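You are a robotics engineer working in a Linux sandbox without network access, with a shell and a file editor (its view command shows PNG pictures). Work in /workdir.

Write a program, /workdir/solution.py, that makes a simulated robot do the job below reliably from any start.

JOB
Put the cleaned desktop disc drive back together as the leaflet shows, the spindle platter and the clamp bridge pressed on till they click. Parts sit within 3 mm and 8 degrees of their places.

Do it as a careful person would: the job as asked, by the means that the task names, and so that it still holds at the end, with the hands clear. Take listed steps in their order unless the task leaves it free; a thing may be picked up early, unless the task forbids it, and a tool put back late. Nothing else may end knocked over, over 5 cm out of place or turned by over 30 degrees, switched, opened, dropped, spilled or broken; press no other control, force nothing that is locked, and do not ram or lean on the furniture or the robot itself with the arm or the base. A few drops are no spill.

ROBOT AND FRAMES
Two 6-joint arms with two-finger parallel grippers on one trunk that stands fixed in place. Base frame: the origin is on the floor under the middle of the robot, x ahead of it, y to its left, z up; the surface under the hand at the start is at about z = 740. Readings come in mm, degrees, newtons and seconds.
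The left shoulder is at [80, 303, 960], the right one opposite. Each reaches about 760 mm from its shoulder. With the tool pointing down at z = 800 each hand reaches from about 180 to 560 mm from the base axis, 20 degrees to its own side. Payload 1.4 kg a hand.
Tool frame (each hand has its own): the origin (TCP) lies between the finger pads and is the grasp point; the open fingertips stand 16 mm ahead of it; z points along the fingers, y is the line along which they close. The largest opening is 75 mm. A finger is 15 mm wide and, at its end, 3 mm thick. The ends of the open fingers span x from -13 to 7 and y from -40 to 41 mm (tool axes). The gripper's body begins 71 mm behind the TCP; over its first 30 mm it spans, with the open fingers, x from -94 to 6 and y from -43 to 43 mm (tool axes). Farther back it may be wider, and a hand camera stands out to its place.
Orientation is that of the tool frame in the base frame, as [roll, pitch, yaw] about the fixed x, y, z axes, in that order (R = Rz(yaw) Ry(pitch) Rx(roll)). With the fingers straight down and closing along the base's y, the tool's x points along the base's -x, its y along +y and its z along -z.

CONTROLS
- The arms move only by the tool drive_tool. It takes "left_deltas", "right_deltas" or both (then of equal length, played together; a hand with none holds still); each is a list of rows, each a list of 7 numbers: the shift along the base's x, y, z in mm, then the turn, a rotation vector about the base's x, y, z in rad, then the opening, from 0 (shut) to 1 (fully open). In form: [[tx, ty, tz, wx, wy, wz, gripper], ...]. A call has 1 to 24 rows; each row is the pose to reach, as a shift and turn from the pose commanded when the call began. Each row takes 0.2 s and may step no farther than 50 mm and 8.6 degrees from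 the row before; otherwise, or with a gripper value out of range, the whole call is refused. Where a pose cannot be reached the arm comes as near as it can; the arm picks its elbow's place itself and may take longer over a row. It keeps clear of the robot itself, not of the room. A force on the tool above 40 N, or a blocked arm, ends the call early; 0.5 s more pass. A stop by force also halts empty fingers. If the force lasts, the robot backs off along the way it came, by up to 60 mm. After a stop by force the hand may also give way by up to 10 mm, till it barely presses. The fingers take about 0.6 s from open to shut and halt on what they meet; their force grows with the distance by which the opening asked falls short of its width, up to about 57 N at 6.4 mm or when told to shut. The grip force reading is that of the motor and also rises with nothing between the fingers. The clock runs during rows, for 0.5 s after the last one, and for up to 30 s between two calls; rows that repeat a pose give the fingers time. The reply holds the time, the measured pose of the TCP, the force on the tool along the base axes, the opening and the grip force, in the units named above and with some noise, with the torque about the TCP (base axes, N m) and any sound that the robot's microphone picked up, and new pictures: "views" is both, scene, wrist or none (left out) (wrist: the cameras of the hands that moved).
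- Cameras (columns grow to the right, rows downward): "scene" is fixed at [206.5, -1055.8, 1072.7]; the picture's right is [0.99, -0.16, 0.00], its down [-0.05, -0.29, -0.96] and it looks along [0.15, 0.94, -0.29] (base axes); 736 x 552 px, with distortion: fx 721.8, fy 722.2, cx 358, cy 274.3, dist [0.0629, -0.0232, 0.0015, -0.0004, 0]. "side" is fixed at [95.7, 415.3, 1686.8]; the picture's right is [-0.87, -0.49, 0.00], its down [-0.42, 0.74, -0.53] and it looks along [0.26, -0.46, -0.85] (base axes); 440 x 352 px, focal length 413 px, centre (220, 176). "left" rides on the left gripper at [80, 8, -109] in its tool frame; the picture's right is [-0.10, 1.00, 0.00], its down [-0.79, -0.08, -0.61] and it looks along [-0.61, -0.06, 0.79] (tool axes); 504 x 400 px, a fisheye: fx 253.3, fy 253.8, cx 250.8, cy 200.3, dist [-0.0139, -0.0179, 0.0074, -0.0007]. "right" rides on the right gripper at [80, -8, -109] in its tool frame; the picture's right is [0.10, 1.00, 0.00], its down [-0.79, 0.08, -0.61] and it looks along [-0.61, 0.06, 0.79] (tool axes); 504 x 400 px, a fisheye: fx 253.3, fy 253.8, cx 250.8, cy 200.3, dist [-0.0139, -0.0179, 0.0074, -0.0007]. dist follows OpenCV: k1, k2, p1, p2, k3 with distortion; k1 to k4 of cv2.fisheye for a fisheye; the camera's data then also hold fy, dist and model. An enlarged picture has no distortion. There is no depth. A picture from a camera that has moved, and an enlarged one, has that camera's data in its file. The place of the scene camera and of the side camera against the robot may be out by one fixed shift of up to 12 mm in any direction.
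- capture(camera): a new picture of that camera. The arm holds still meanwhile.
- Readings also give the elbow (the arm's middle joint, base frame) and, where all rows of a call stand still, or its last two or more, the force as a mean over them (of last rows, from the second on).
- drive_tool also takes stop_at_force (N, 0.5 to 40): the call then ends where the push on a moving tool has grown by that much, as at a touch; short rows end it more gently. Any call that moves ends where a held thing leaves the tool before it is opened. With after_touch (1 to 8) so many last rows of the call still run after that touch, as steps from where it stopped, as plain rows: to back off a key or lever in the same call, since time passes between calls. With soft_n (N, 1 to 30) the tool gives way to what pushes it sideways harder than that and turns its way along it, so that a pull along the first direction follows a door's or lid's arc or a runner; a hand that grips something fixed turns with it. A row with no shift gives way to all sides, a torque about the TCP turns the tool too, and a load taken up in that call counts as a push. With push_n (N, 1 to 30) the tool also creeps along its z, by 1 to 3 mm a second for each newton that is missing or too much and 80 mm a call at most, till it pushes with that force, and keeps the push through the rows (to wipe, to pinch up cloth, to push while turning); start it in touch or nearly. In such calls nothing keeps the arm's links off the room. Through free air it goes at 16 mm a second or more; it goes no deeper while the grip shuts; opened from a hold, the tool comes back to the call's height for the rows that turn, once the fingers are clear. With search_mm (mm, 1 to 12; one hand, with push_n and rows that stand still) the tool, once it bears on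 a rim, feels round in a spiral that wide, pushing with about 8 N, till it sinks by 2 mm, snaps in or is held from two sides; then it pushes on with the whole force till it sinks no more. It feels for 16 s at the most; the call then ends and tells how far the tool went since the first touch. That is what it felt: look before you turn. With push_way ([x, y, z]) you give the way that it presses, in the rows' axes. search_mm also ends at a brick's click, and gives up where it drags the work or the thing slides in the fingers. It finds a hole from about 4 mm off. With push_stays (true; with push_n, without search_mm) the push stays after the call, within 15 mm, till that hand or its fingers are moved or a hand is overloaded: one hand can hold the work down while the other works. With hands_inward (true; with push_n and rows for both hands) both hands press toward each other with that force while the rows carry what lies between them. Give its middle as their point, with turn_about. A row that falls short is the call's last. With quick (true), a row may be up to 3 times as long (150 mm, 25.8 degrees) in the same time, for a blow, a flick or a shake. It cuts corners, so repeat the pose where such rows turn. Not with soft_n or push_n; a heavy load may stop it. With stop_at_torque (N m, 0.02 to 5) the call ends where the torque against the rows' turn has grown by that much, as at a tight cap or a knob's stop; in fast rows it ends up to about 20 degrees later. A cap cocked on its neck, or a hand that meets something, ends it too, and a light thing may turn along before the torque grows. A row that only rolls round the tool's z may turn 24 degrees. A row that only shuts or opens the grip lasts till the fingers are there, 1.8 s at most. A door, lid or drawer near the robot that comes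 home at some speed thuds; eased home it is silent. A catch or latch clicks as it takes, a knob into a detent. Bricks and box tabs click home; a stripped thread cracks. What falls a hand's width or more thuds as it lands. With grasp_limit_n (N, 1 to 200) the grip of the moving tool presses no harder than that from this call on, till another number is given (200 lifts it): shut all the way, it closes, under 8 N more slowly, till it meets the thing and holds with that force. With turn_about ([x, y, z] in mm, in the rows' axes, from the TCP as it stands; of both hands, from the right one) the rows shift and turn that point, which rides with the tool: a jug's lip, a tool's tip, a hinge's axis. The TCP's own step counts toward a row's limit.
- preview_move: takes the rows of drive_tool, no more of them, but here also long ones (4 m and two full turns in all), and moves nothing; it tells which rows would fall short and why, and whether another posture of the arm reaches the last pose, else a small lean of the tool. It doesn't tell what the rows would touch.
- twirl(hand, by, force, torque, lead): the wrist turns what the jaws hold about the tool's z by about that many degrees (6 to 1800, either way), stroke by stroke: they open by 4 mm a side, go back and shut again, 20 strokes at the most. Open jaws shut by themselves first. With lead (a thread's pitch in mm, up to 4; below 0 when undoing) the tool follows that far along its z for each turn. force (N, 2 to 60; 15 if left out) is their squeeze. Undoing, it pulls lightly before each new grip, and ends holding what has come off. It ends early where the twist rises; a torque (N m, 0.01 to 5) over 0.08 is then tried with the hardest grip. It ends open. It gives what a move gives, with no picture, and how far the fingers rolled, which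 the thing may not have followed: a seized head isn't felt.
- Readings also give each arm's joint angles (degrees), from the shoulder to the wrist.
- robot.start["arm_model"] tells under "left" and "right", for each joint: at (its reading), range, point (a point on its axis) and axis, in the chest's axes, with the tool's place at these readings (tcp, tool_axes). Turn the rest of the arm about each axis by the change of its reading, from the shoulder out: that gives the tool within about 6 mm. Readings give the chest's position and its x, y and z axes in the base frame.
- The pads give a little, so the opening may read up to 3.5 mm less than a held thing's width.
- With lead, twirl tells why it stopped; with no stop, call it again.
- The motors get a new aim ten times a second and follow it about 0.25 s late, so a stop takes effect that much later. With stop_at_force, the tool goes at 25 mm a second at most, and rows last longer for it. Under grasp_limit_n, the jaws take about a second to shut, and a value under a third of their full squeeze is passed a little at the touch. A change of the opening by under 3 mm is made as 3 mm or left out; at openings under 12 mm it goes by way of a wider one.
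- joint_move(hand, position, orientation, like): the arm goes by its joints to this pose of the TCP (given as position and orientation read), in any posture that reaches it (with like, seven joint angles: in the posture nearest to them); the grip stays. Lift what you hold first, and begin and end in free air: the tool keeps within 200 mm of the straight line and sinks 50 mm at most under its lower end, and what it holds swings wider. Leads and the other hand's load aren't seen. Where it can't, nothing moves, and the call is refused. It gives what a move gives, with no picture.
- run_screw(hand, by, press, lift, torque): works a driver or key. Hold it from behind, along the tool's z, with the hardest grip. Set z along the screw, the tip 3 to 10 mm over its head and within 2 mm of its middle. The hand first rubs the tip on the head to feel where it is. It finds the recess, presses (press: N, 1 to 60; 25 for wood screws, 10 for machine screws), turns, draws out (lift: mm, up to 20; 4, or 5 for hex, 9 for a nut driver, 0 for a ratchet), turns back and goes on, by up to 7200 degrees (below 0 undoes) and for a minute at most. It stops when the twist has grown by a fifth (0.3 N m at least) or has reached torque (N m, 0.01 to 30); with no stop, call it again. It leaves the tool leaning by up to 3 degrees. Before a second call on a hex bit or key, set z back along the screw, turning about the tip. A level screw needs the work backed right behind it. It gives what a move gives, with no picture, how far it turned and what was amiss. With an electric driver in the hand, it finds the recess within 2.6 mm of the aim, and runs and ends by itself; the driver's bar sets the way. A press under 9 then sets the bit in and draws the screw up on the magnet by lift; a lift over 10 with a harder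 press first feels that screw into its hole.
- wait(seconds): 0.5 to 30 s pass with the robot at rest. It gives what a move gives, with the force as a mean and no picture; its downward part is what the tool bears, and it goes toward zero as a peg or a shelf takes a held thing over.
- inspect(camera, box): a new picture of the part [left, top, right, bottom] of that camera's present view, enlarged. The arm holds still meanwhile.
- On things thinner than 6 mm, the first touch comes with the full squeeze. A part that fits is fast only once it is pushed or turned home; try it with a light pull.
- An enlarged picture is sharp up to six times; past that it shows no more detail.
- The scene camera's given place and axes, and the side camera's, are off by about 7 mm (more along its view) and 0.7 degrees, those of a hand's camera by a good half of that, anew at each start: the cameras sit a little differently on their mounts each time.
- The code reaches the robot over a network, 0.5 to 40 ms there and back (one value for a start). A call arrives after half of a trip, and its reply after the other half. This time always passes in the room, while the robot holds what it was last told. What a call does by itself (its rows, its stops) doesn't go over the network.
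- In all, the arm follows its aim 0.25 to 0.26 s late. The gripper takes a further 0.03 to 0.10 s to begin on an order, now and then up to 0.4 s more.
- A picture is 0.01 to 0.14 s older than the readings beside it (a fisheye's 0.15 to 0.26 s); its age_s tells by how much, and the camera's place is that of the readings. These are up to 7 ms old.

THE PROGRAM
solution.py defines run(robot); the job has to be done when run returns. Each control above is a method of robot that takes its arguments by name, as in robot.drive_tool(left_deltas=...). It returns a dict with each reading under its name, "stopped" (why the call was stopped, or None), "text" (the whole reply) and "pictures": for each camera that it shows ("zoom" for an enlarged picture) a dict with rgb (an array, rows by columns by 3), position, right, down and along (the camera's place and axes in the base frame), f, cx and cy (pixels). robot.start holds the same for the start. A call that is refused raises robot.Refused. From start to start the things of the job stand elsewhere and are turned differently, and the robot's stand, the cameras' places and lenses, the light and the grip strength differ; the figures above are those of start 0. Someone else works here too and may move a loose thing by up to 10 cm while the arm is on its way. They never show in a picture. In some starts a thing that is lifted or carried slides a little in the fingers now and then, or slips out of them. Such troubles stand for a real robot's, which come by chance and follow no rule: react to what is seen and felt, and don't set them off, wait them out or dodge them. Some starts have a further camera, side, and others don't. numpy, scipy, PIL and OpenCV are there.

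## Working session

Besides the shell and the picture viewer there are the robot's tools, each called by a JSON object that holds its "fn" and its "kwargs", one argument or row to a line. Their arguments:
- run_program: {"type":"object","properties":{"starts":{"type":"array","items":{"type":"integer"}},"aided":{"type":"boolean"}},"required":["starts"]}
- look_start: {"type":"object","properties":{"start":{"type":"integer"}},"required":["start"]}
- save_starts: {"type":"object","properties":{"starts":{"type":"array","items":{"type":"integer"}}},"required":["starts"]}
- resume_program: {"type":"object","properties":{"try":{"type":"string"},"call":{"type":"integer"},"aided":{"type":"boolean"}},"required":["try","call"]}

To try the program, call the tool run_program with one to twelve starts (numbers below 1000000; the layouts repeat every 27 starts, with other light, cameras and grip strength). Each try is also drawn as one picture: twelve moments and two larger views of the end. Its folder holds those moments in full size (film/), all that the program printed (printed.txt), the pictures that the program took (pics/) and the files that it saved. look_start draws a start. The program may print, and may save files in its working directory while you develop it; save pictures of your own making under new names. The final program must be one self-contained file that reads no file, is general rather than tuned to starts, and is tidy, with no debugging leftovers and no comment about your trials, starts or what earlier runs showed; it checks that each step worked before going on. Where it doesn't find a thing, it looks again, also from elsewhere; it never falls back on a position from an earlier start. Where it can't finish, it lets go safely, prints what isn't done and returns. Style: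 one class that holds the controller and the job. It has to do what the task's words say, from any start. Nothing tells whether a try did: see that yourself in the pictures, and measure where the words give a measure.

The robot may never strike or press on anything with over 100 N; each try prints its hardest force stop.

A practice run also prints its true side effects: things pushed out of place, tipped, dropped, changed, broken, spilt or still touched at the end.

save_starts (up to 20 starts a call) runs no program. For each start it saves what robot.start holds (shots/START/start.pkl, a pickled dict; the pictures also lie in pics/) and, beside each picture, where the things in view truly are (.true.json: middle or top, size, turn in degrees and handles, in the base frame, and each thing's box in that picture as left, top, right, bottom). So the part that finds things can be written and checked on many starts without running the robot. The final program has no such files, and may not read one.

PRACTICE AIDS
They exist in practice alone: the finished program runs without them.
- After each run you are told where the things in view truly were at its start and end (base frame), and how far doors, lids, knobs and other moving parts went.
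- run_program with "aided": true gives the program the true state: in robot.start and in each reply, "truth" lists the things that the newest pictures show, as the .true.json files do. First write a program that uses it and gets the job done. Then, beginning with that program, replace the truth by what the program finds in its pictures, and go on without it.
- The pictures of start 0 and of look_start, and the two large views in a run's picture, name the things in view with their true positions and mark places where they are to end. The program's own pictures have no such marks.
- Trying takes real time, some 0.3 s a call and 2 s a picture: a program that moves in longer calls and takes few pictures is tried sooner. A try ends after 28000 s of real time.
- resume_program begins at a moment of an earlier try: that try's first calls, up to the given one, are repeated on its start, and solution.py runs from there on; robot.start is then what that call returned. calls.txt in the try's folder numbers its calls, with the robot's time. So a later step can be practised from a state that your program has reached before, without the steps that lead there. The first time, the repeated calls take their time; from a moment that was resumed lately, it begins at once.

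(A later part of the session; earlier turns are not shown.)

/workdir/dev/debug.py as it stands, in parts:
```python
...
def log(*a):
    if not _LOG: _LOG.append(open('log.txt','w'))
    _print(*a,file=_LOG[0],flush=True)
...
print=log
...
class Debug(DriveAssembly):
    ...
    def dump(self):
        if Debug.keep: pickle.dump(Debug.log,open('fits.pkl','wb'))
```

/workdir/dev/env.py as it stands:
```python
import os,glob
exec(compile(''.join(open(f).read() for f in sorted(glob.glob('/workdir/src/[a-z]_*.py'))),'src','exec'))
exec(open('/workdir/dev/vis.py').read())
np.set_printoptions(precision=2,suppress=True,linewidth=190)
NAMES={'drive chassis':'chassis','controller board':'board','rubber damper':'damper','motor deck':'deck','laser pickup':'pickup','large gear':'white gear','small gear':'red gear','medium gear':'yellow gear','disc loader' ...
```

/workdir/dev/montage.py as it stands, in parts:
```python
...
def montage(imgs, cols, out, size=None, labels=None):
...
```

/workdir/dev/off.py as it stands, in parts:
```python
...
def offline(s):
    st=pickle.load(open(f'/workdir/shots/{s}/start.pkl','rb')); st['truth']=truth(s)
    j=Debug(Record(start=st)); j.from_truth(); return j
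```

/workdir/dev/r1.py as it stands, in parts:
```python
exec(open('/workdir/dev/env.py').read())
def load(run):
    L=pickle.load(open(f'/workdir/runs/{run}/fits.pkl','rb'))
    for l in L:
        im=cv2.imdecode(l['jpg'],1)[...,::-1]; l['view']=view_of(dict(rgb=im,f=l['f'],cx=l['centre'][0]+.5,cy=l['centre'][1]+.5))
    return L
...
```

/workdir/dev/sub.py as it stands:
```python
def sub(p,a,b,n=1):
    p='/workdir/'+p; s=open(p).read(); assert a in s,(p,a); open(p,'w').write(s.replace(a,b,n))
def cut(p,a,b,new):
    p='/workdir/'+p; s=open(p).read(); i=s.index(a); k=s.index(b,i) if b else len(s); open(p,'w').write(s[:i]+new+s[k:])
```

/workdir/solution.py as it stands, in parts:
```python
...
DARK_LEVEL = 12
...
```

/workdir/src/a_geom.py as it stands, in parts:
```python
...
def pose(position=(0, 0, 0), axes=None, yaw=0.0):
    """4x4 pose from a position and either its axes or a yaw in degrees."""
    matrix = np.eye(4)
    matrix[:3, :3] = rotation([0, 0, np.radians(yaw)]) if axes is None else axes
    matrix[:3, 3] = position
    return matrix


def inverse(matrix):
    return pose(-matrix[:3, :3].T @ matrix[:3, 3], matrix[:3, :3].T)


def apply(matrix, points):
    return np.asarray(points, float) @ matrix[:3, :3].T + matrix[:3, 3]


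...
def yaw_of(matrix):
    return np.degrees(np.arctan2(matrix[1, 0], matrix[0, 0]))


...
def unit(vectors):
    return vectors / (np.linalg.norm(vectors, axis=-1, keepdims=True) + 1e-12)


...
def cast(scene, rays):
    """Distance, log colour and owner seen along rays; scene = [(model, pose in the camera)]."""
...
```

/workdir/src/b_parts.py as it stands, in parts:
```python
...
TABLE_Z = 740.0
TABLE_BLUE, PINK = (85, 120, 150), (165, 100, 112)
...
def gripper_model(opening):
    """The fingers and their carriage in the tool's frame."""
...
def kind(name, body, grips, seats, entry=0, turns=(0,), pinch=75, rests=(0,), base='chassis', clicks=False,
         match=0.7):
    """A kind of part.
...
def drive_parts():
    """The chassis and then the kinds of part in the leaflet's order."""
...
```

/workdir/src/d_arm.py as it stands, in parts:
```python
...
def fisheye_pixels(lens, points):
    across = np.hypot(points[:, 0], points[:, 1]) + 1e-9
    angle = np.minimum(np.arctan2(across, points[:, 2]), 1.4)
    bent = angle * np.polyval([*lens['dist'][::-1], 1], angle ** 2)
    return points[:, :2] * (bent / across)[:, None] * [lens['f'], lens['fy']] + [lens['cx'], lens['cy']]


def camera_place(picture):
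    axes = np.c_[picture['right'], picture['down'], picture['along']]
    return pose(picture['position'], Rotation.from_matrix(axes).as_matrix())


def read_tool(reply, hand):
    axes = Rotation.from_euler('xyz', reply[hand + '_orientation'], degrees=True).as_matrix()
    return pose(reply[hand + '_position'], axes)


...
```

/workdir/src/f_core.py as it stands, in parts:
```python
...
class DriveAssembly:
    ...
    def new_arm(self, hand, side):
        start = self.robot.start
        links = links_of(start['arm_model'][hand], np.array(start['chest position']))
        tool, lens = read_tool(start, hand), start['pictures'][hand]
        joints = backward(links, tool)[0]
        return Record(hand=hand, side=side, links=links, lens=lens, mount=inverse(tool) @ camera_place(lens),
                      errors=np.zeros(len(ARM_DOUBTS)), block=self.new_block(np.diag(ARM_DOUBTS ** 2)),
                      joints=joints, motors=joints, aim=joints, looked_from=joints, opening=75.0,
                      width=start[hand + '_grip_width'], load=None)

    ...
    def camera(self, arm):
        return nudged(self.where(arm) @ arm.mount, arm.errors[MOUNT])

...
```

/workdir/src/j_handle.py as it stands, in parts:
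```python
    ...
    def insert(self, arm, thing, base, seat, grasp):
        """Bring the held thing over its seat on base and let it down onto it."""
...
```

View /workdir/view/a.png

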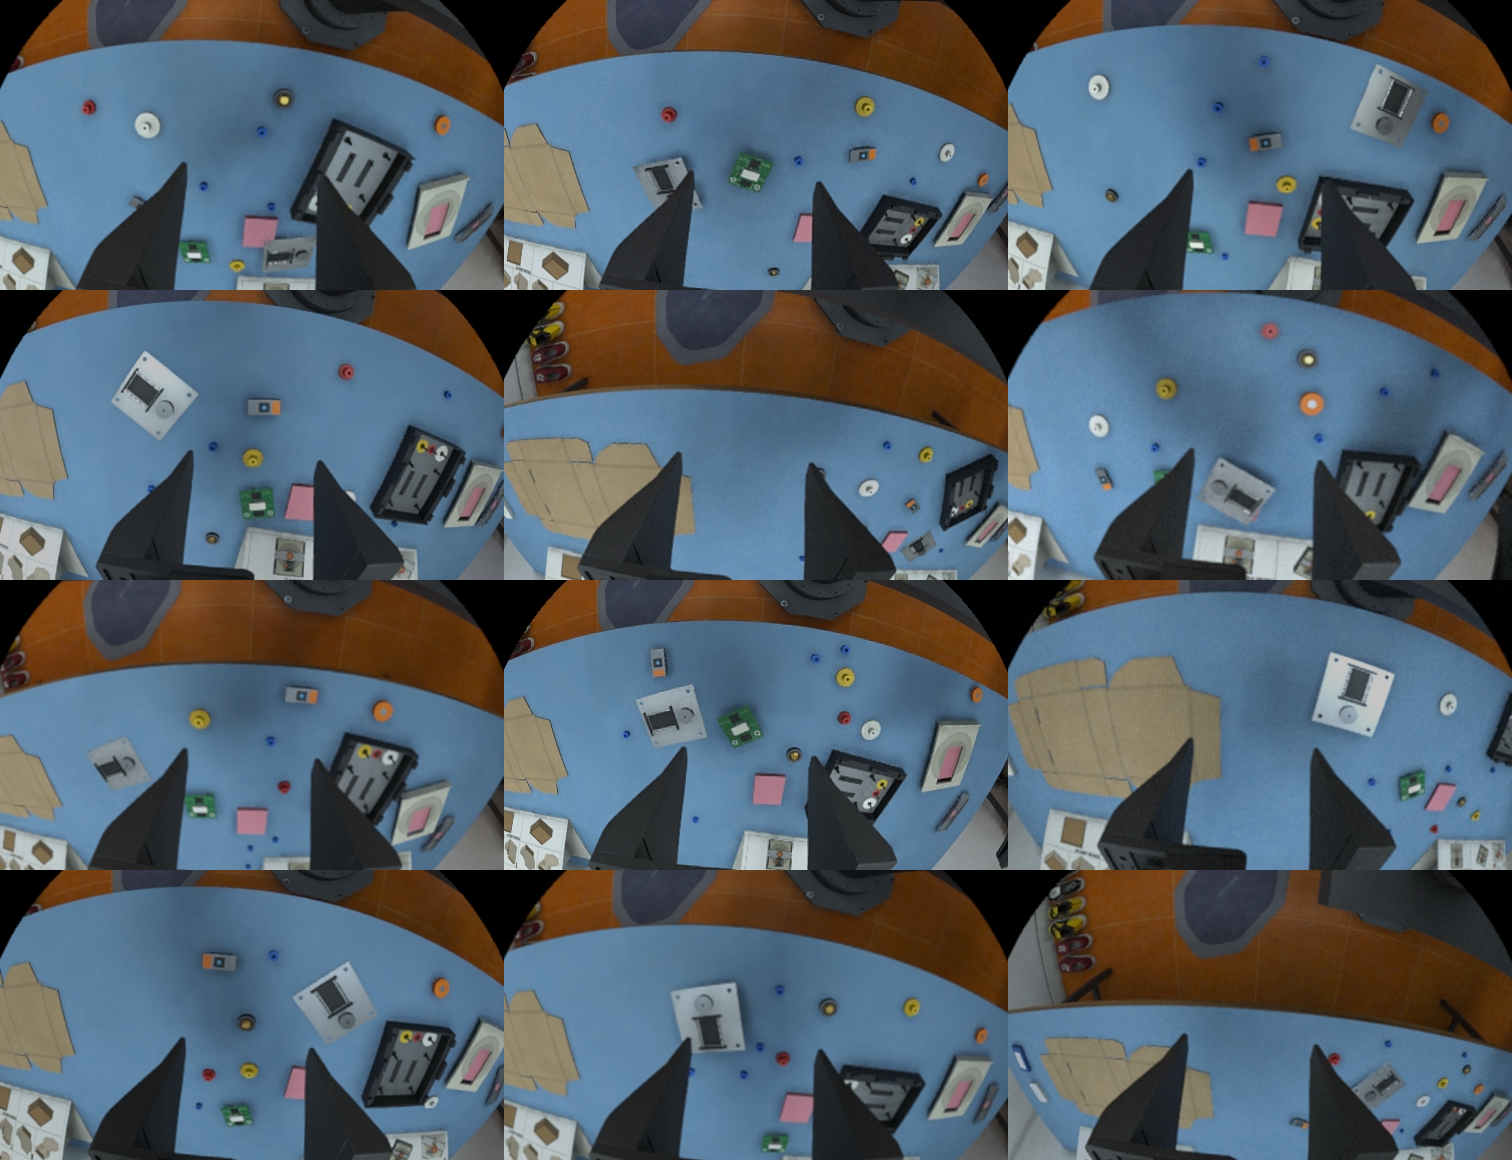

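```bash
cd /workdir; export OMP_NUM_THREADS=1 OPENBLAS_NUM_THREADS=1; cat > /tmp/a.py <<'E'
exec(open('/workdir/dev/env.py').read())
import json
S={}
for s in range(40):
  st=pickle.load(open(f'/workdir/shots/{s}/start.pkl','rb'))
  for h in('left','right'):
    im=cv2.GaussianBlur(st['pictures'][h]['rgb'].astype(np.float32),(0,0),.6)
    a=im[20:200].reshape(-1,3); m=(a[:,2]>a[:,0]*1.2+5)&(a[:,2]>a[:,1]); c=np.median(a[m],0); im=im*np.array(TABLE_BLUE)/c
    for t in json.load(open(f'/workdir/shots/{s}/pics/000_{h}.true.json'))['things']:
        l,tp,r,b=t['box']
        if t['name'] in NAMES and b<185 and l>30 and r<474 and tp>5:
            p=im[tp:b+1,l:r+1].reshape(-1,3); S.setdefault(NAMES[t['name']],[]).append(p[np.random.rand(len(p))<400/len(p)])
ims=[];lab=[]
for k,v in S.items():
    p=np.vstack(v); L=np.log(p+12); u=L[:,2]-L[:,0]; w=L[:,1]-(L[:,0]+L[:,2])/2; y=L.mean(1)
    for ax,(lo,sc) in ((w,(-.8,150)),(y,(3.2,95))):
        I=np.full((240,250,3),255,np.uint8)
        for g in np.arange(-1.5,1.6,.5): cv2.line(I,(int((g+1.75)*75),0),(int((g+1.75)*75),240),(200,200,200) if g else (120,120,120))
        for g in (np.arange(-.8,.81,.2) if sc==150 else np.arange(3.5,5.6,.5)): cv2.line(I,(0,239-int((g-lo)*sc)),(250,239-int((g-lo)*sc)),(200,200,200) if abs(g)>.01 and g!=5 else (120,120,120))
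        I[np.clip(239-((ax-lo)*sc).astype(int),0,239),np.clip(((u+1.75)*75).astype(int),0,249)]=np.clip(p[:,::-1]*.85,0,255)
        cv2.putText(I,k+' %d'%len(v),(3,14),0,.5,(0,0,0)); ims.append(I)
montage(ims,6,'/workdir/view/a.png')
E
timeout 100 python3 /tmp/a.py | cut -c1-260 | head -40
```

```text
Traceback (most recent call last):
  File "/tmp/a.py", line 10, in <module>
    l,tp,r,b=t['box']
             ~^^^^^^^
KeyError: 'box'
```

```bash
cd /workdir; export OMP_NUM_THREADS=1 OPENBLAS_NUM_THREADS=1; sed -i "s/l,tp,r,b=t\['box'\]/l,tp,r,b=t.get('box',(0,0,0,0))/" /tmp/a.py; timeout 100 python3 /tmp/a.py | cut -c1-260 | head -40
```

```text
(no output)
```

View /workdir/view/a.png

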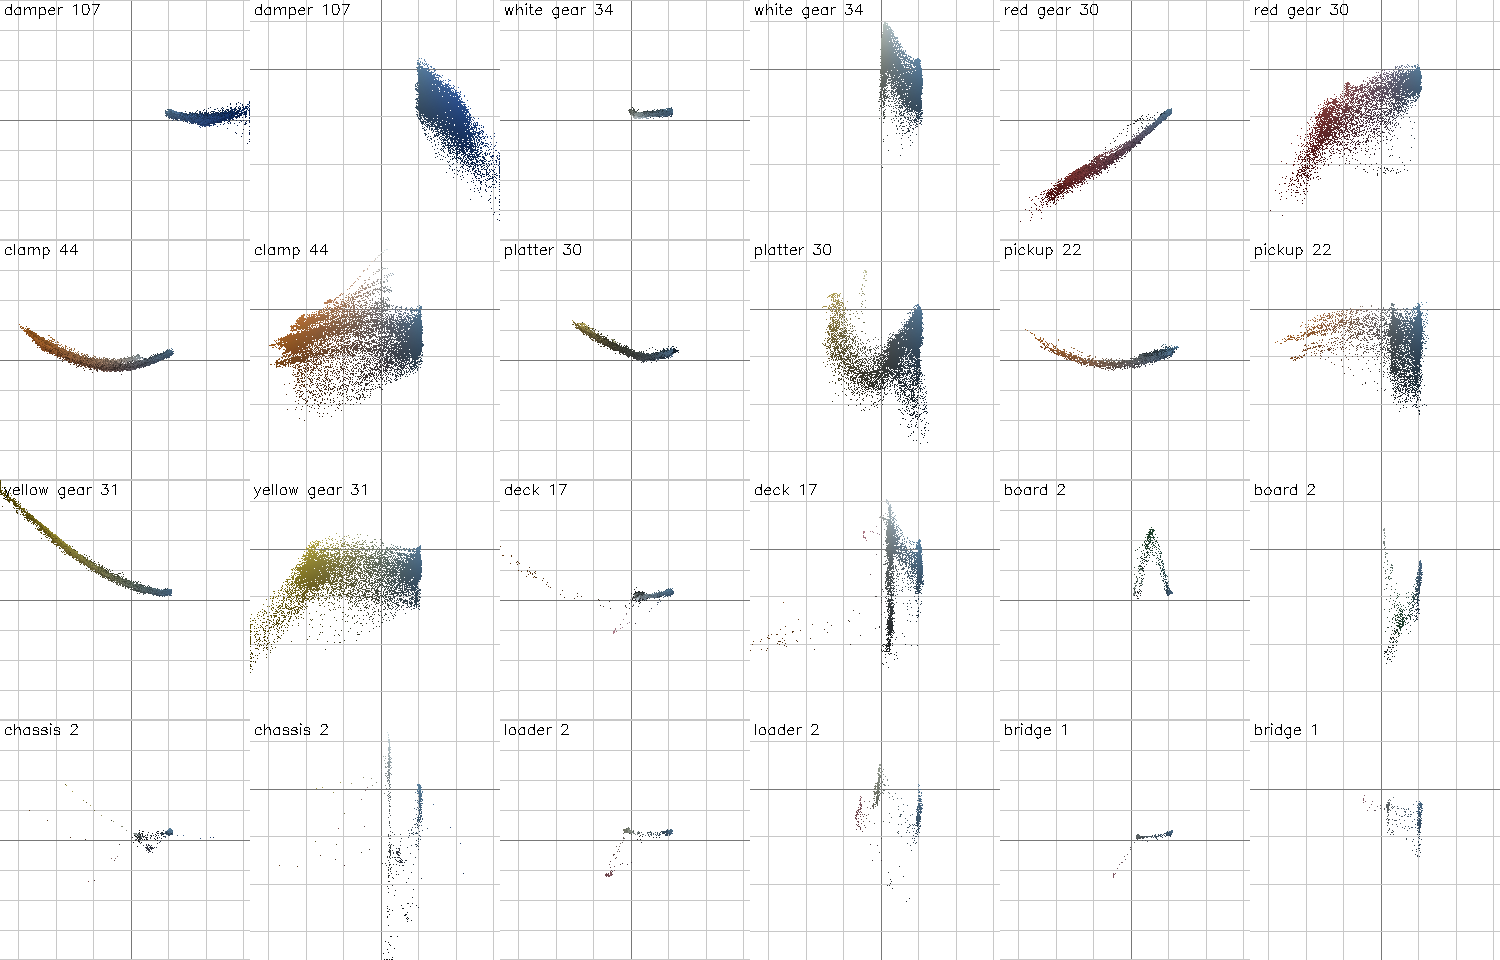

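```bash
cd /workdir; export OMP_NUM_THREADS=1 OPENBLAS_NUM_THREADS=1; cat > src/e_spot.py <<'E'


# ---------------------------------------------------------------- spotting parts in a wide picture

BENCH_LOW, BENCH_HIGH = np.array([170.0, -690.0]), np.array([840.0, 690.0])
TABLE, LIGHT, BLACKISH, REDDISH = range(4)
# Hues, as blue over red and green over both, with their classes: table, grey, red, orange, yellow, green, blue.
HUES = np.array([(0.5, 0.05, TABLE), (0.08, 0.02, LIGHT), (-0.3, -0.22, REDDISH), (-0.9, -0.42, REDDISH),
                 (-0.6, 0.0, 4), (-1.2, 0.14, 4), (-0.6, 0.24, 5), (-1.2, 0.5, 5), (0.25, 0.35, 6), (1.0, 0.02, 7)])


def colour_classes(logs, darkest_grey, lightest_black):
    """One layer for each class of colour, from log colours that are balanced on the table."""
    red, green, blue = np.moveaxis(logs, -1, 0)[..., None]
    distance = (blue - red - HUES[:, 0]) ** 2 + 3 * (green - (red + blue) / 2 - HUES[:, 1]) ** 2
    layers = HUES[distance.argmin(-1), 2:] == np.arange(8)
    layers[..., BLACKISH] = (logs.mean(-1) < lightest_black) & layers[..., LIGHT]
    layers[..., LIGHT] &= logs.mean(-1) > darkest_grey
    return layers


def classify(rgb):
    """The classes of colour in a wide picture, after evening out its light on the table."""
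    image = cv2.GaussianBlur(rgb.astype(np.float32), (0, 0), 0.7)
    bluish = (image[..., 2] > 1.2 * image[..., 0] + 5) & (image[..., 2] > image[..., 1])
    if bluish.any():
        image *= TABLE_BLUE / np.median(image[bluish], axis=0)
    logs = np.log(image + DARK_LEVEL)
    table = colour_classes(logs, 0, 0)[..., TABLE:TABLE + 1].astype(np.float32)
    excess = table * (logs - np.log(np.add(TABLE_BLUE, DARK_LEVEL))).astype(np.float32)
    light = cv2.GaussianBlur(excess, (0, 0), 16) / (cv2.GaussianBlur(table, (0, 0), 16)[..., None] + 0.03)
    return colour_classes(logs - light, 4.3, 4.6)


def bench_points(cell, height):
    x, y = np.mgrid[BENCH_LOW[0]:BENCH_HIGH[0]:cell, BENCH_LOW[1]:BENCH_HIGH[1]:cell]
    return np.dstack([x, y, np.full(x.shape, height)])


def from_above(layers, lens, camera, points):
    """A wide picture's layers at a grid of points; empty where the view is too flat."""
    pixels = fisheye_pixels(lens, apply(inverse(camera), points.reshape(-1, 3))).reshape(*points.shape[:2], 2)
    pixels[unit(points - camera[:3, 3])[..., 2] > -0.42] = -9
    return cv2.remap(layers.astype(np.float32), (pixels - 0.5).astype(np.float32), None, cv2.INTER_LINEAR)


def stencils_of(scene, cell, yaws):
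    """For each yaw, where each class of colour lies on and around some models seen from above."""
    half = int((scene[0][0].radius + 12) / cell)
    x, y = np.mgrid[-half:half + 1, -half:half + 1] * cell
    rays, stencils = unit(np.c_[x.ravel(), y.ravel(), np.full(x.size, -1e4)]), []
    for yaw in yaws:
        _, logs, owner = cast([(body, pose((0, 0, -1e4), yaw=yaw) @ place) for body, place in scene], rays)
        layers = colour_classes(logs, 4.65, 4.65).reshape(*x.shape, -1)
        outside = ndimage.distance_transform_edt(~ndimage.binary_fill_holes(owner.reshape(x.shape) >= 0))
        layers[..., TABLE] = (outside > 1.5) & (outside < 4.5)
        stencils.append(cv2.GaussianBlur(layers.astype(np.float32), (0, 0), 0.7) ** 2 * layers)
    return stencils


def likeness(layers, stencil):
    """How well a stencil's colours are all found, around each cell of the layers."""
    areas = stencil.sum((0, 1))
    shares = np.sqrt(areas) * (areas > max(1.5, 0.015 * areas.sum()))
    total = 0
    for layer in np.flatnonzero(shares):
        found = cv2.filter2D(layers[..., layer], -1, stencil[..., layer] / areas[layer], borderType=cv2.BORDER_CONSTANT)
        total = total + shares[layer] / shares.sum() * np.log(0.05 + 0.95 * np.maximum(found, 0))
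    return np.exp(total)


def spot(layers, lens, camera, kind, scene):
    """Scored places at which a wide picture may show a kind of part; scene holds it and what sits on it."""
    cell, rest = np.clip(kind.body.radius / 14, 1.5, 5), TABLE_Z + kind.rests[0]
    points = bench_points(cell, rest + 0.6 * kind.body.high[2])
    above = from_above(layers, lens, camera, points)
    yaws = range(0, 360 // len(kind.turns), 15) if kind.turns else [0]
    scores = np.array([likeness(above, stencil) for stencil in stencils_of(scene, cell, yaws)])
    best = scores.max(0)
    peaks = np.argwhere((best > 0.3) & (best == ndimage.maximum_filter(best, int(1.5 * kind.body.radius / cell))))
    return [Record(kind=kind, score=best[i, j], place=pose((*points[i, j, :2], rest), yaw=yaws[scores[:, i, j].argmax()]))
            for i, j in peaks]
E
cat > dev/s1.py <<'E'
exec(open('/workdir/dev/env.py').read())
import json
K={k.name:k for k in drive_parts()}; R=[]
def fisheye_rays(lens):
    v,u=np.mgrid[2:400:4,2:504:4]; x=(u-lens['cx'])/lens['f']; y=(v-lens['cy'])/lens['fy']; r=np.hypot(x,y)+1e-9; a=r.copy()
    for _ in range(3): a=r/np.polyval([*lens['dist'][::-1],1],a**2)
    return np.dstack([x/r*np.sin(a),y/r*np.sin(a),np.cos(a)])
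t0=time.time()
for s in range(int(sys.argv[1]),int(sys.argv[2])):
  st=pickle.load(open(f'/workdir/shots/{s}/start.pkl','rb'))
  for h in('left','right'):
    L=st['pictures'][h]; cam=camera_place(L); lay=classify(L['rgb']); rays=fisheye_rays(L)
    hid=cast([(gripper_model(75),inverse(cam)@read_tool(st,h))],rays.reshape(-1,3))[2].reshape(rays.shape[:2])>=0
    hid=cv2.resize(cv2.dilate(hid.astype(np.uint8),np.ones((5,5))),(504,400),interpolation=cv2.INTER_NEAREST)>0; lay[hid]=0
    T=[t for t in json.load(open(f'/workdir/shots/{s}/pics/000_{h}.true.json'))['things'] if t['name'] in NAMES and 'box' in t]
    for k in K.values():
        P=spot(lay,L,cam,k,[(k.body,np.eye(4))]); used=set()
        for p in P: p.u=fisheye_pixels(L,apply(inverse(cam),apply(p.place,[[0,0,.6*k.body.high[2]]])))[0]
        for t in T:
            if NAMES[t['name']]!=k.name: continue
            l,tp,r,b=t['box']; vis=1-hid[max(tp,0):b+1,max(l,0):r+1].mean(); c=np.array([(l+r)/2,(tp+b)/2]); ang=np.degrees(np.arccos(-unit(np.array(t['centre'])-cam[:3,3])[2]))
            near=[p for p in P if np.linalg.norm(p.u-c)<3+.2*max(r-l,b-tp)]; p=max(near,key=lambda p:p.score,default=None); used|={id(q) for q in near}
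            R.append(dict(s=s,h=h,k=k.name,true=True,vis=vis,ang=ang,score=p.score if p else 0,dyaw=(yaw_of(p.place)-t['yaw']+180)%360-180 if p and k.turns else 0,u=c))
        for p in P:
            if id(p) not in used:
                on=[NAMES[t['name']] for t in T if t['box'][0]<p.u[0]<t['box'][2] and t['box'][1]<p.u[1]<t['box'][3]]
                R.append(dict(s=s,h=h,k=k.name,true=False,score=p.score,on=on,u=p.u))
print('t',(time.time()-t0)/2/(int(sys.argv[2])-int(sys.argv[1]))); pickle.dump(R,open('/tmp/R%s.pkl'%sys.argv[1],'wb'))
E
cat > dev/s2.py <<'E'
import pickle,glob,numpy as np
np.set_printoptions(precision=2,suppress=True,linewidth=190)
R=sum((pickle.load(open(f,'rb')) for f in glob.glob('/tmp/R*.pkl')),[])
for k in dict.fromkeys(r['k'] for r in R):
    T=[r for r in R if r['k']==k and r['true'] and r['vis']>.97 and r['ang']<57]; F=sorted([r for r in R if r['k']==k and not r['true']],key=lambda r:-r['score'])
    if T: print(k,len(T),np.percentile([r['score'] for r in T],[0,5,25,50,100]),'yaw',np.percentile([abs(r['dyaw']) for r in T],[50,90,100]).round(),'low',[(r['s'],r['h'][0],int(r['ang'])) for r in sorted(T,key=lambda r:r['score'])[:2]])
    print('     false',len(F),[('%.2f'%r['score'],r['on'][:1]) for r in F[:3]],'free',[('%.2f'%r['score'],r['s'],r['h'][0]) for r in F if not r['on']][:3])
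E
(timeout 500 python3 dev/s1.py 0 20 & timeout 500 python3 dev/s1.py 20 40; wait) 2>&1 | head -20; python3 dev/s2.py | head -40
```

```text
/workdir/dev/s1.py:21: RuntimeWarning: Mean of empty slice.
  l,tp,r,b=t['box']; vis=1-hid[max(tp,0):b+1,max(l,0):r+1].mean(); c=np.array([(l+r)/2,(tp+b)/2]); ang=np.degrees(np.arccos(-unit(np.array(t['centre'])-cam[:3,3])[2]))
numpy/_core/_methods.py:144: RuntimeWarning: invalid value encountered in scalar divide
  ret = ret.dtype.type(ret / rcount)
/workdir/dev/s1.py:21: RuntimeWarning: Mean of empty slice.
  l,tp,r,b=t['box']; vis=1-hid[max(tp,0):b+1,max(l,0):r+1].mean(); c=np.array([(l+r)/2,(tp+b)/2]); ang=np.degrees(np.arccos(-unit(np.array(t['centre'])-cam[:3,3])[2]))
numpy/_core/_methods.py:144: RuntimeWarning: invalid value encountered in scalar divide
  ret = ret.dtype.type(ret / rcount)
t 2.690821796655655
t 2.728597015142441
chassis 7 [0.64 0.66 0.7  0.82 0.87] yaw [ 4. 12. 23.] low [(33, 'l', 56), (21, 'l', 55)]
     false 215 [('0.63', ['chassis']), ('0.60', ['loader']), ('0.60', ['loader'])] free [('0.56', 11, 'l'), ('0.56', 17, 'l'), ('0.56', 25, 'l')]
board 22 [0.58 0.6  0.73 0.79 0.91] yaw [ 2.  9. 93.] low [(15, 'l', 56), (8, 'l', 56)]
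     false 12 [('0.31', ['pickup']), ('0.31', []), ('0.31', ['bridge'])] free [('0.31', 32, 'r'), ('0.30', 30, 'r')]
damper 155 [0.78 0.87 0.92 0.97 1.  ] yaw [0. 0. 0.] low [(24, 'l', 39), (17, 'l', 54)]
     false 38 [('0.97', []), ('0.96', []), ('0.94', [])] free [('0.97', 18, 'r'), ('0.96', 37, 'r'), ('0.94', 9, 'r')]
yellow gear 45 [0.76 0.77 0.87 0.92 0.97] yaw [0. 0. 0.] low [(11, 'r', 55), (15, 'l', 46)]
     false 395 [('0.53', ['chassis']), ('0.53', ['chassis']), ('0.51', ['chassis'])] free [('0.45', 20, 'r'), ('0.45', 32, 'l'), ('0.44', 34, 'l')]
red gear 39 [0.74 0.77 0.84 0.9  0.97] yaw [0. 0. 0.] low [(2, 'l', 54), (29, 'l', 56)]
     false 403 [('0.69', []), ('0.69', []), ('0.69', [])] free [('0.69', 39, 'l'), ('0.69', 20, 'r'), ('0.69', 33, 'r')]
white gear 51 [0.85 0.92 0.96 0.98 1.  ] yaw [0. 0. 0.] low [(27, 'l', 56), (2, 'l', 56)]
     false 270457 [('0.86', ['bridge']), ('0.85', ['bridge']), ('0.85', ['loader'])] free [('0.76', 30, 'r'), ('0.75', 30, 'r'), ('0.75', 3, 'r')]
deck 25 [0.82 0.88 0.92 0.94 0.98] yaw [7. 9. 9.] low [(23, 'r', 56), (4, 'l', 48)]
     false 583 [('0.70', []), ('0.69', ['loader']), ('0.69', ['chassis'])] free [('0.70', 9, 'r'), ('0.65', 36, 'r'), ('0.64', 20, 'l')]
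platter 43 [0.44 0.47 0.51 0.54 0.69] yaw [0. 0. 0.] low [(22, 'r', 21), (17, 'r', 23)]
     false 2557 [('0.70', ['pickup']), ('0.69', ['pickup']), ('0.69', ['pickup'])] free [('0.58', 14, 'r'), ('0.57', 23, 'l'), ('0.55', 14, 'l')]
pickup 40 [0.64 0.67 0.79 0.81 0.91] yaw [3. 7. 8.] low [(4, 'r', 54), (32, 'r', 41)]
     false 3180 [('0.75', []), ('0.74', []), ('0.74', [])] free [('0.75', 18, 'r'), ('0.74', 18, 'l'), ('0.74', 30, 'l')]
loader 15 [0.81 0.84 0.88 0.92 0.99] yaw [ 3. 12. 15.] low [(25, 'r', 55), (36, 'r', 54)]
     false 300 [('0.82', ['chassis']), ('0.82', ['chassis']), ('0.82', ['chassis'])] free [('0.76', 36, 'r'), ('0.76', 36, 'r'), ('0.74', 3, 'r')]
bridge 20 [0.83 0.85 0.9  0.93 0.96] yaw [  6. 178. 180.] low [(27, 'l', 53), (1, 'l', 36)]
     false 699 [('0.74', ['loader']), ('0.72', ['loader']), ('0.72', ['loader'])] free [('0.65', 16, 'r'), ('0.62', 24, 'r'), ('0.58', 0, 'r')]
clamp 57 [0.49 0.51 0.64 0.72 0.96] yaw [0. 0. 0.] low [(14, 'l', 46), (38, 'r', 48)]
     false 2410 [('0.55', []), ('0.54', []), ('0.53', [])] free [('0.55', 14, 'r'), ('0.54', 18, 'r'), ('0.53', 18, 'l')]
```

```bash
cd /workdir; export OMP_NUM_THREADS=1 OPENBLAS_NUM_THREADS=1; cat > dev/s3.py <<'E'
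exec(open('/workdir/dev/env.py').read())
R=sum((pickle.load(open(f,'rb')) for f in glob.glob('/tmp/R*.pkl')),[])
PAL=np.array([(150,120,85),(220,220,220),(0,0,0),(0,0,255),(0,140,255),(0,255,255),(0,200,0),(255,0,0)],float)
ims=[];lab=[]
def add(r):
    L=pickle.load(open(f'/workdir/shots/{r["s"]}/start.pkl','rb'))['pictures'][r['h']]; lay=classify(L['rgb']); C=(lay@PAL/np.maximum(lay.sum(2,keepdims=True),1)).astype(np.uint8)
    a=[cv2.resize(cv2.getRectSubPix(np.ascontiguousarray(I),(44,44),tuple(map(float,r['u']))),(125,125),interpolation=cv2.INTER_NEAREST) for I in (L['rgb'][...,::-1],C)]
    ims.append(np.hstack(a)); lab.append('%s %.2f'%(r['k'],r['score']))
for k in ('platter','clamp','pickup'):
    T=sorted([r for r in R if r['k']==k and r['true'] and r['vis']>.97 and r['ang']<57],key=lambda r:r['score'])
    for r in T[:4]+T[-2:]: add(r)
for k in ('damper','red gear','pickup','deck'):
    for r in sorted([r for r in R if r['k']==k and not r['true'] and not r['on']],key=lambda r:-r['score'])[:6]: add(r)
montage(ims,6,'/workdir/view/a.png',labels=lab)
E
timeout 200 python3 dev/s3.py 2>&1 | head
```

```text
(no output)
```

View /workdir/view/a.png

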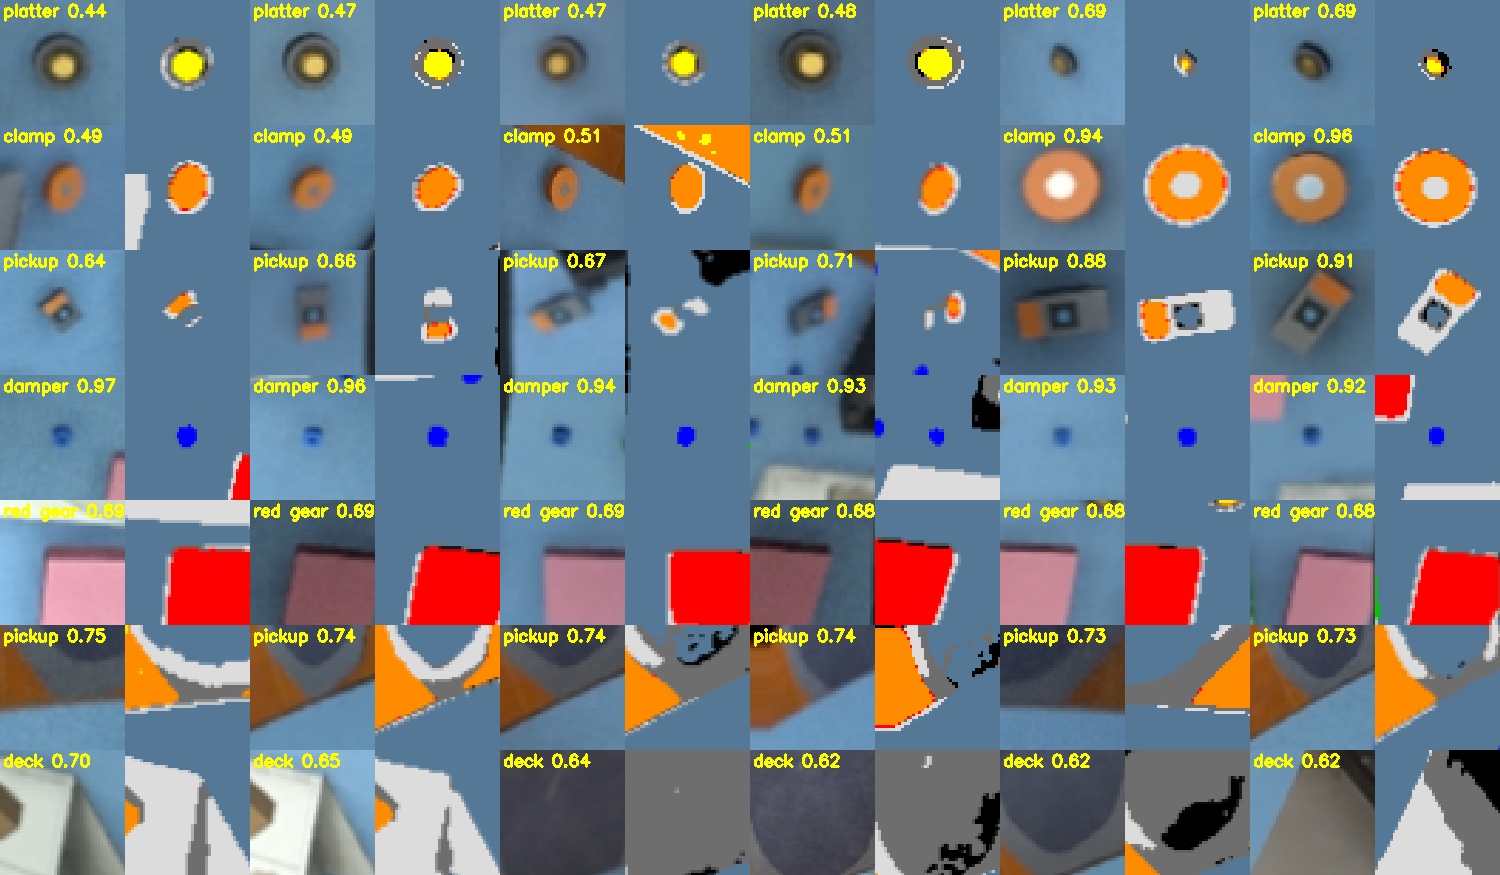

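```bash
cd /workdir; export OMP_NUM_THREADS=1 OPENBLAS_NUM_THREADS=1; python3 - <<'E'
import sys; sys.path.insert(0,'dev')
from sub import *
sub('src/e_spot.py',"""        layers = colour_classes(logs, 4.65, 4.65).reshape(*x.shape, -1)
""","""        image = cv2.GaussianBlur(np.exp(logs).reshape(*x.shape, 3), (0, 0), 2.6 / cell)
        layers = colour_classes(np.log(image), 4.65, 4.65)
""")
sub('src/e_spot.py',"""    layers[..., BLACKISH] = (logs.mean(-1) < lightest_black) & layers[..., LIGHT]
    layers[..., LIGHT] &= logs.mean(-1) > darkest_grey
""","""    layers[..., BLACKISH] = (logs.mean(-1) < lightest_black) & (layers[..., LIGHT] | layers[..., TABLE])
    layers[..., :BLACKISH] &= logs.mean(-1, keepdims=True) > darkest_grey
""")
sub('src/e_spot.py',"colour_classes(logs, 0, 0)","colour_classes(logs, 4.2, 0)")
sub('src/e_spot.py',"(best > 0.3)","(best > 0.45)")
sub('src/e_spot.py',"areas > max(1.5, 0.015 * areas.sum())","areas > max(2.5, 0.015 * areas.sum())")
E
(timeout 500 python3 dev/s1.py 0 20 & timeout 500 python3 dev/s1.py 20 40; wait) 2>&1 | grep '^t'; python3 dev/s2.py | head -40
```

```text
t 2.5208197355270388
t 2.5221336245536805
chassis 7 [0.68 0.7  0.73 0.85 0.9 ] yaw [4. 6. 8.] low [(33, 'l', 56), (3, 'r', 50)]
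     false 85 [('0.72', ['loader']), ('0.72', ['loader']), ('0.71', ['loader'])] free [('0.57', 11, 'l'), ('0.57', 17, 'l'), ('0.56', 25, 'l')]
board 22 [0.66 0.67 0.8  0.84 0.92] yaw [  2. 176. 178.] low [(15, 'l', 56), (8, 'l', 56)]
     false 0 [] free []
damper 155 [0.78 0.87 0.92 0.97 1.  ] yaw [0. 0. 0.] low [(24, 'l', 39), (17, 'l', 54)]
     false 37 [('0.97', []), ('0.96', []), ('0.94', [])] free [('0.97', 18, 'r'), ('0.96', 37, 'r'), ('0.94', 9, 'r')]
yellow gear 45 [0.72 0.74 0.84 0.88 0.93] yaw [0. 0. 0.] low [(10, 'l', 55), (37, 'l', 55)]
     false 8 [('0.47', ['platter']), ('0.47', ['platter']), ('0.46', ['platter'])] free []
red gear 39 [0.67 0.69 0.78 0.83 0.91] yaw [0. 0. 0.] low [(26, 'l', 55), (29, 'l', 56)]
     false 297 [('0.62', ['deck']), ('0.62', []), ('0.61', [])] free [('0.62', 39, 'l'), ('0.61', 0, 'r'), ('0.61', 7, 'r')]
white gear 51 [0.85 0.91 0.96 0.97 0.99] yaw [0. 0. 0.] low [(27, 'l', 56), (2, 'l', 56)]
     false 1983 [('0.85', ['bridge']), ('0.85', ['bridge']), ('0.84', ['bridge'])] free [('0.77', 30, 'r'), ('0.75', 3, 'r'), ('0.75', 30, 'r')]
deck 25 [0.82 0.87 0.92 0.94 0.98] yaw [7. 9. 9.] low [(23, 'r', 56), (4, 'l', 48)]
     false 381 [('0.74', ['loader']), ('0.74', ['loader']), ('0.72', ['bridge'])] free [('0.70', 9, 'r'), ('0.65', 36, 'r'), ('0.64', 20, 'l')]
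platter 43 [0.   0.58 0.72 0.78 0.85] yaw [0. 0. 0.] low [(11, 'r', 56), (5, 'r', 14)]
     false 9 [('0.49', ['yellow gear']), ('0.48', ['yellow gear']), ('0.47', ['yellow gear'])] free []
pickup 40 [0.72 0.78 0.81 0.85 0.9 ] yaw [3. 7. 8.] low [(32, 'r', 41), (4, 'r', 54)]
     false 304 [('0.75', []), ('0.73', []), ('0.70', [])] free [('0.75', 18, 'r'), ('0.73', 18, 'l'), ('0.70', 21, 'l')]
loader 15 [0.78 0.8  0.87 0.9  0.98] yaw [ 3.  7. 15.] low [(25, 'r', 55), (36, 'r', 54)]
     false 205 [('0.81', ['chassis']), ('0.81', ['chassis']), ('0.80', ['chassis'])] free [('0.76', 36, 'r'), ('0.76', 36, 'r'), ('0.74', 3, 'r')]
bridge 20 [0.83 0.85 0.9  0.93 0.96] yaw [  6. 178. 180.] low [(27, 'l', 53), (1, 'l', 36)]
     false 328 [('0.72', ['loader']), ('0.71', ['loader']), ('0.71', ['loader'])] free [('0.64', 16, 'r'), ('0.61', 24, 'r'), ('0.58', 0, 'r')]
clamp 57 [0.62 0.65 0.68 0.71 0.86] yaw [0. 0. 0.] low [(10, 'r', 55), (28, 'r', 56)]
     false 242 [('0.56', []), ('0.56', []), ('0.55', [])] free [('0.56', 35, 'r'), ('0.56', 16, 'r'), ('0.55', 32, 'r')]
```

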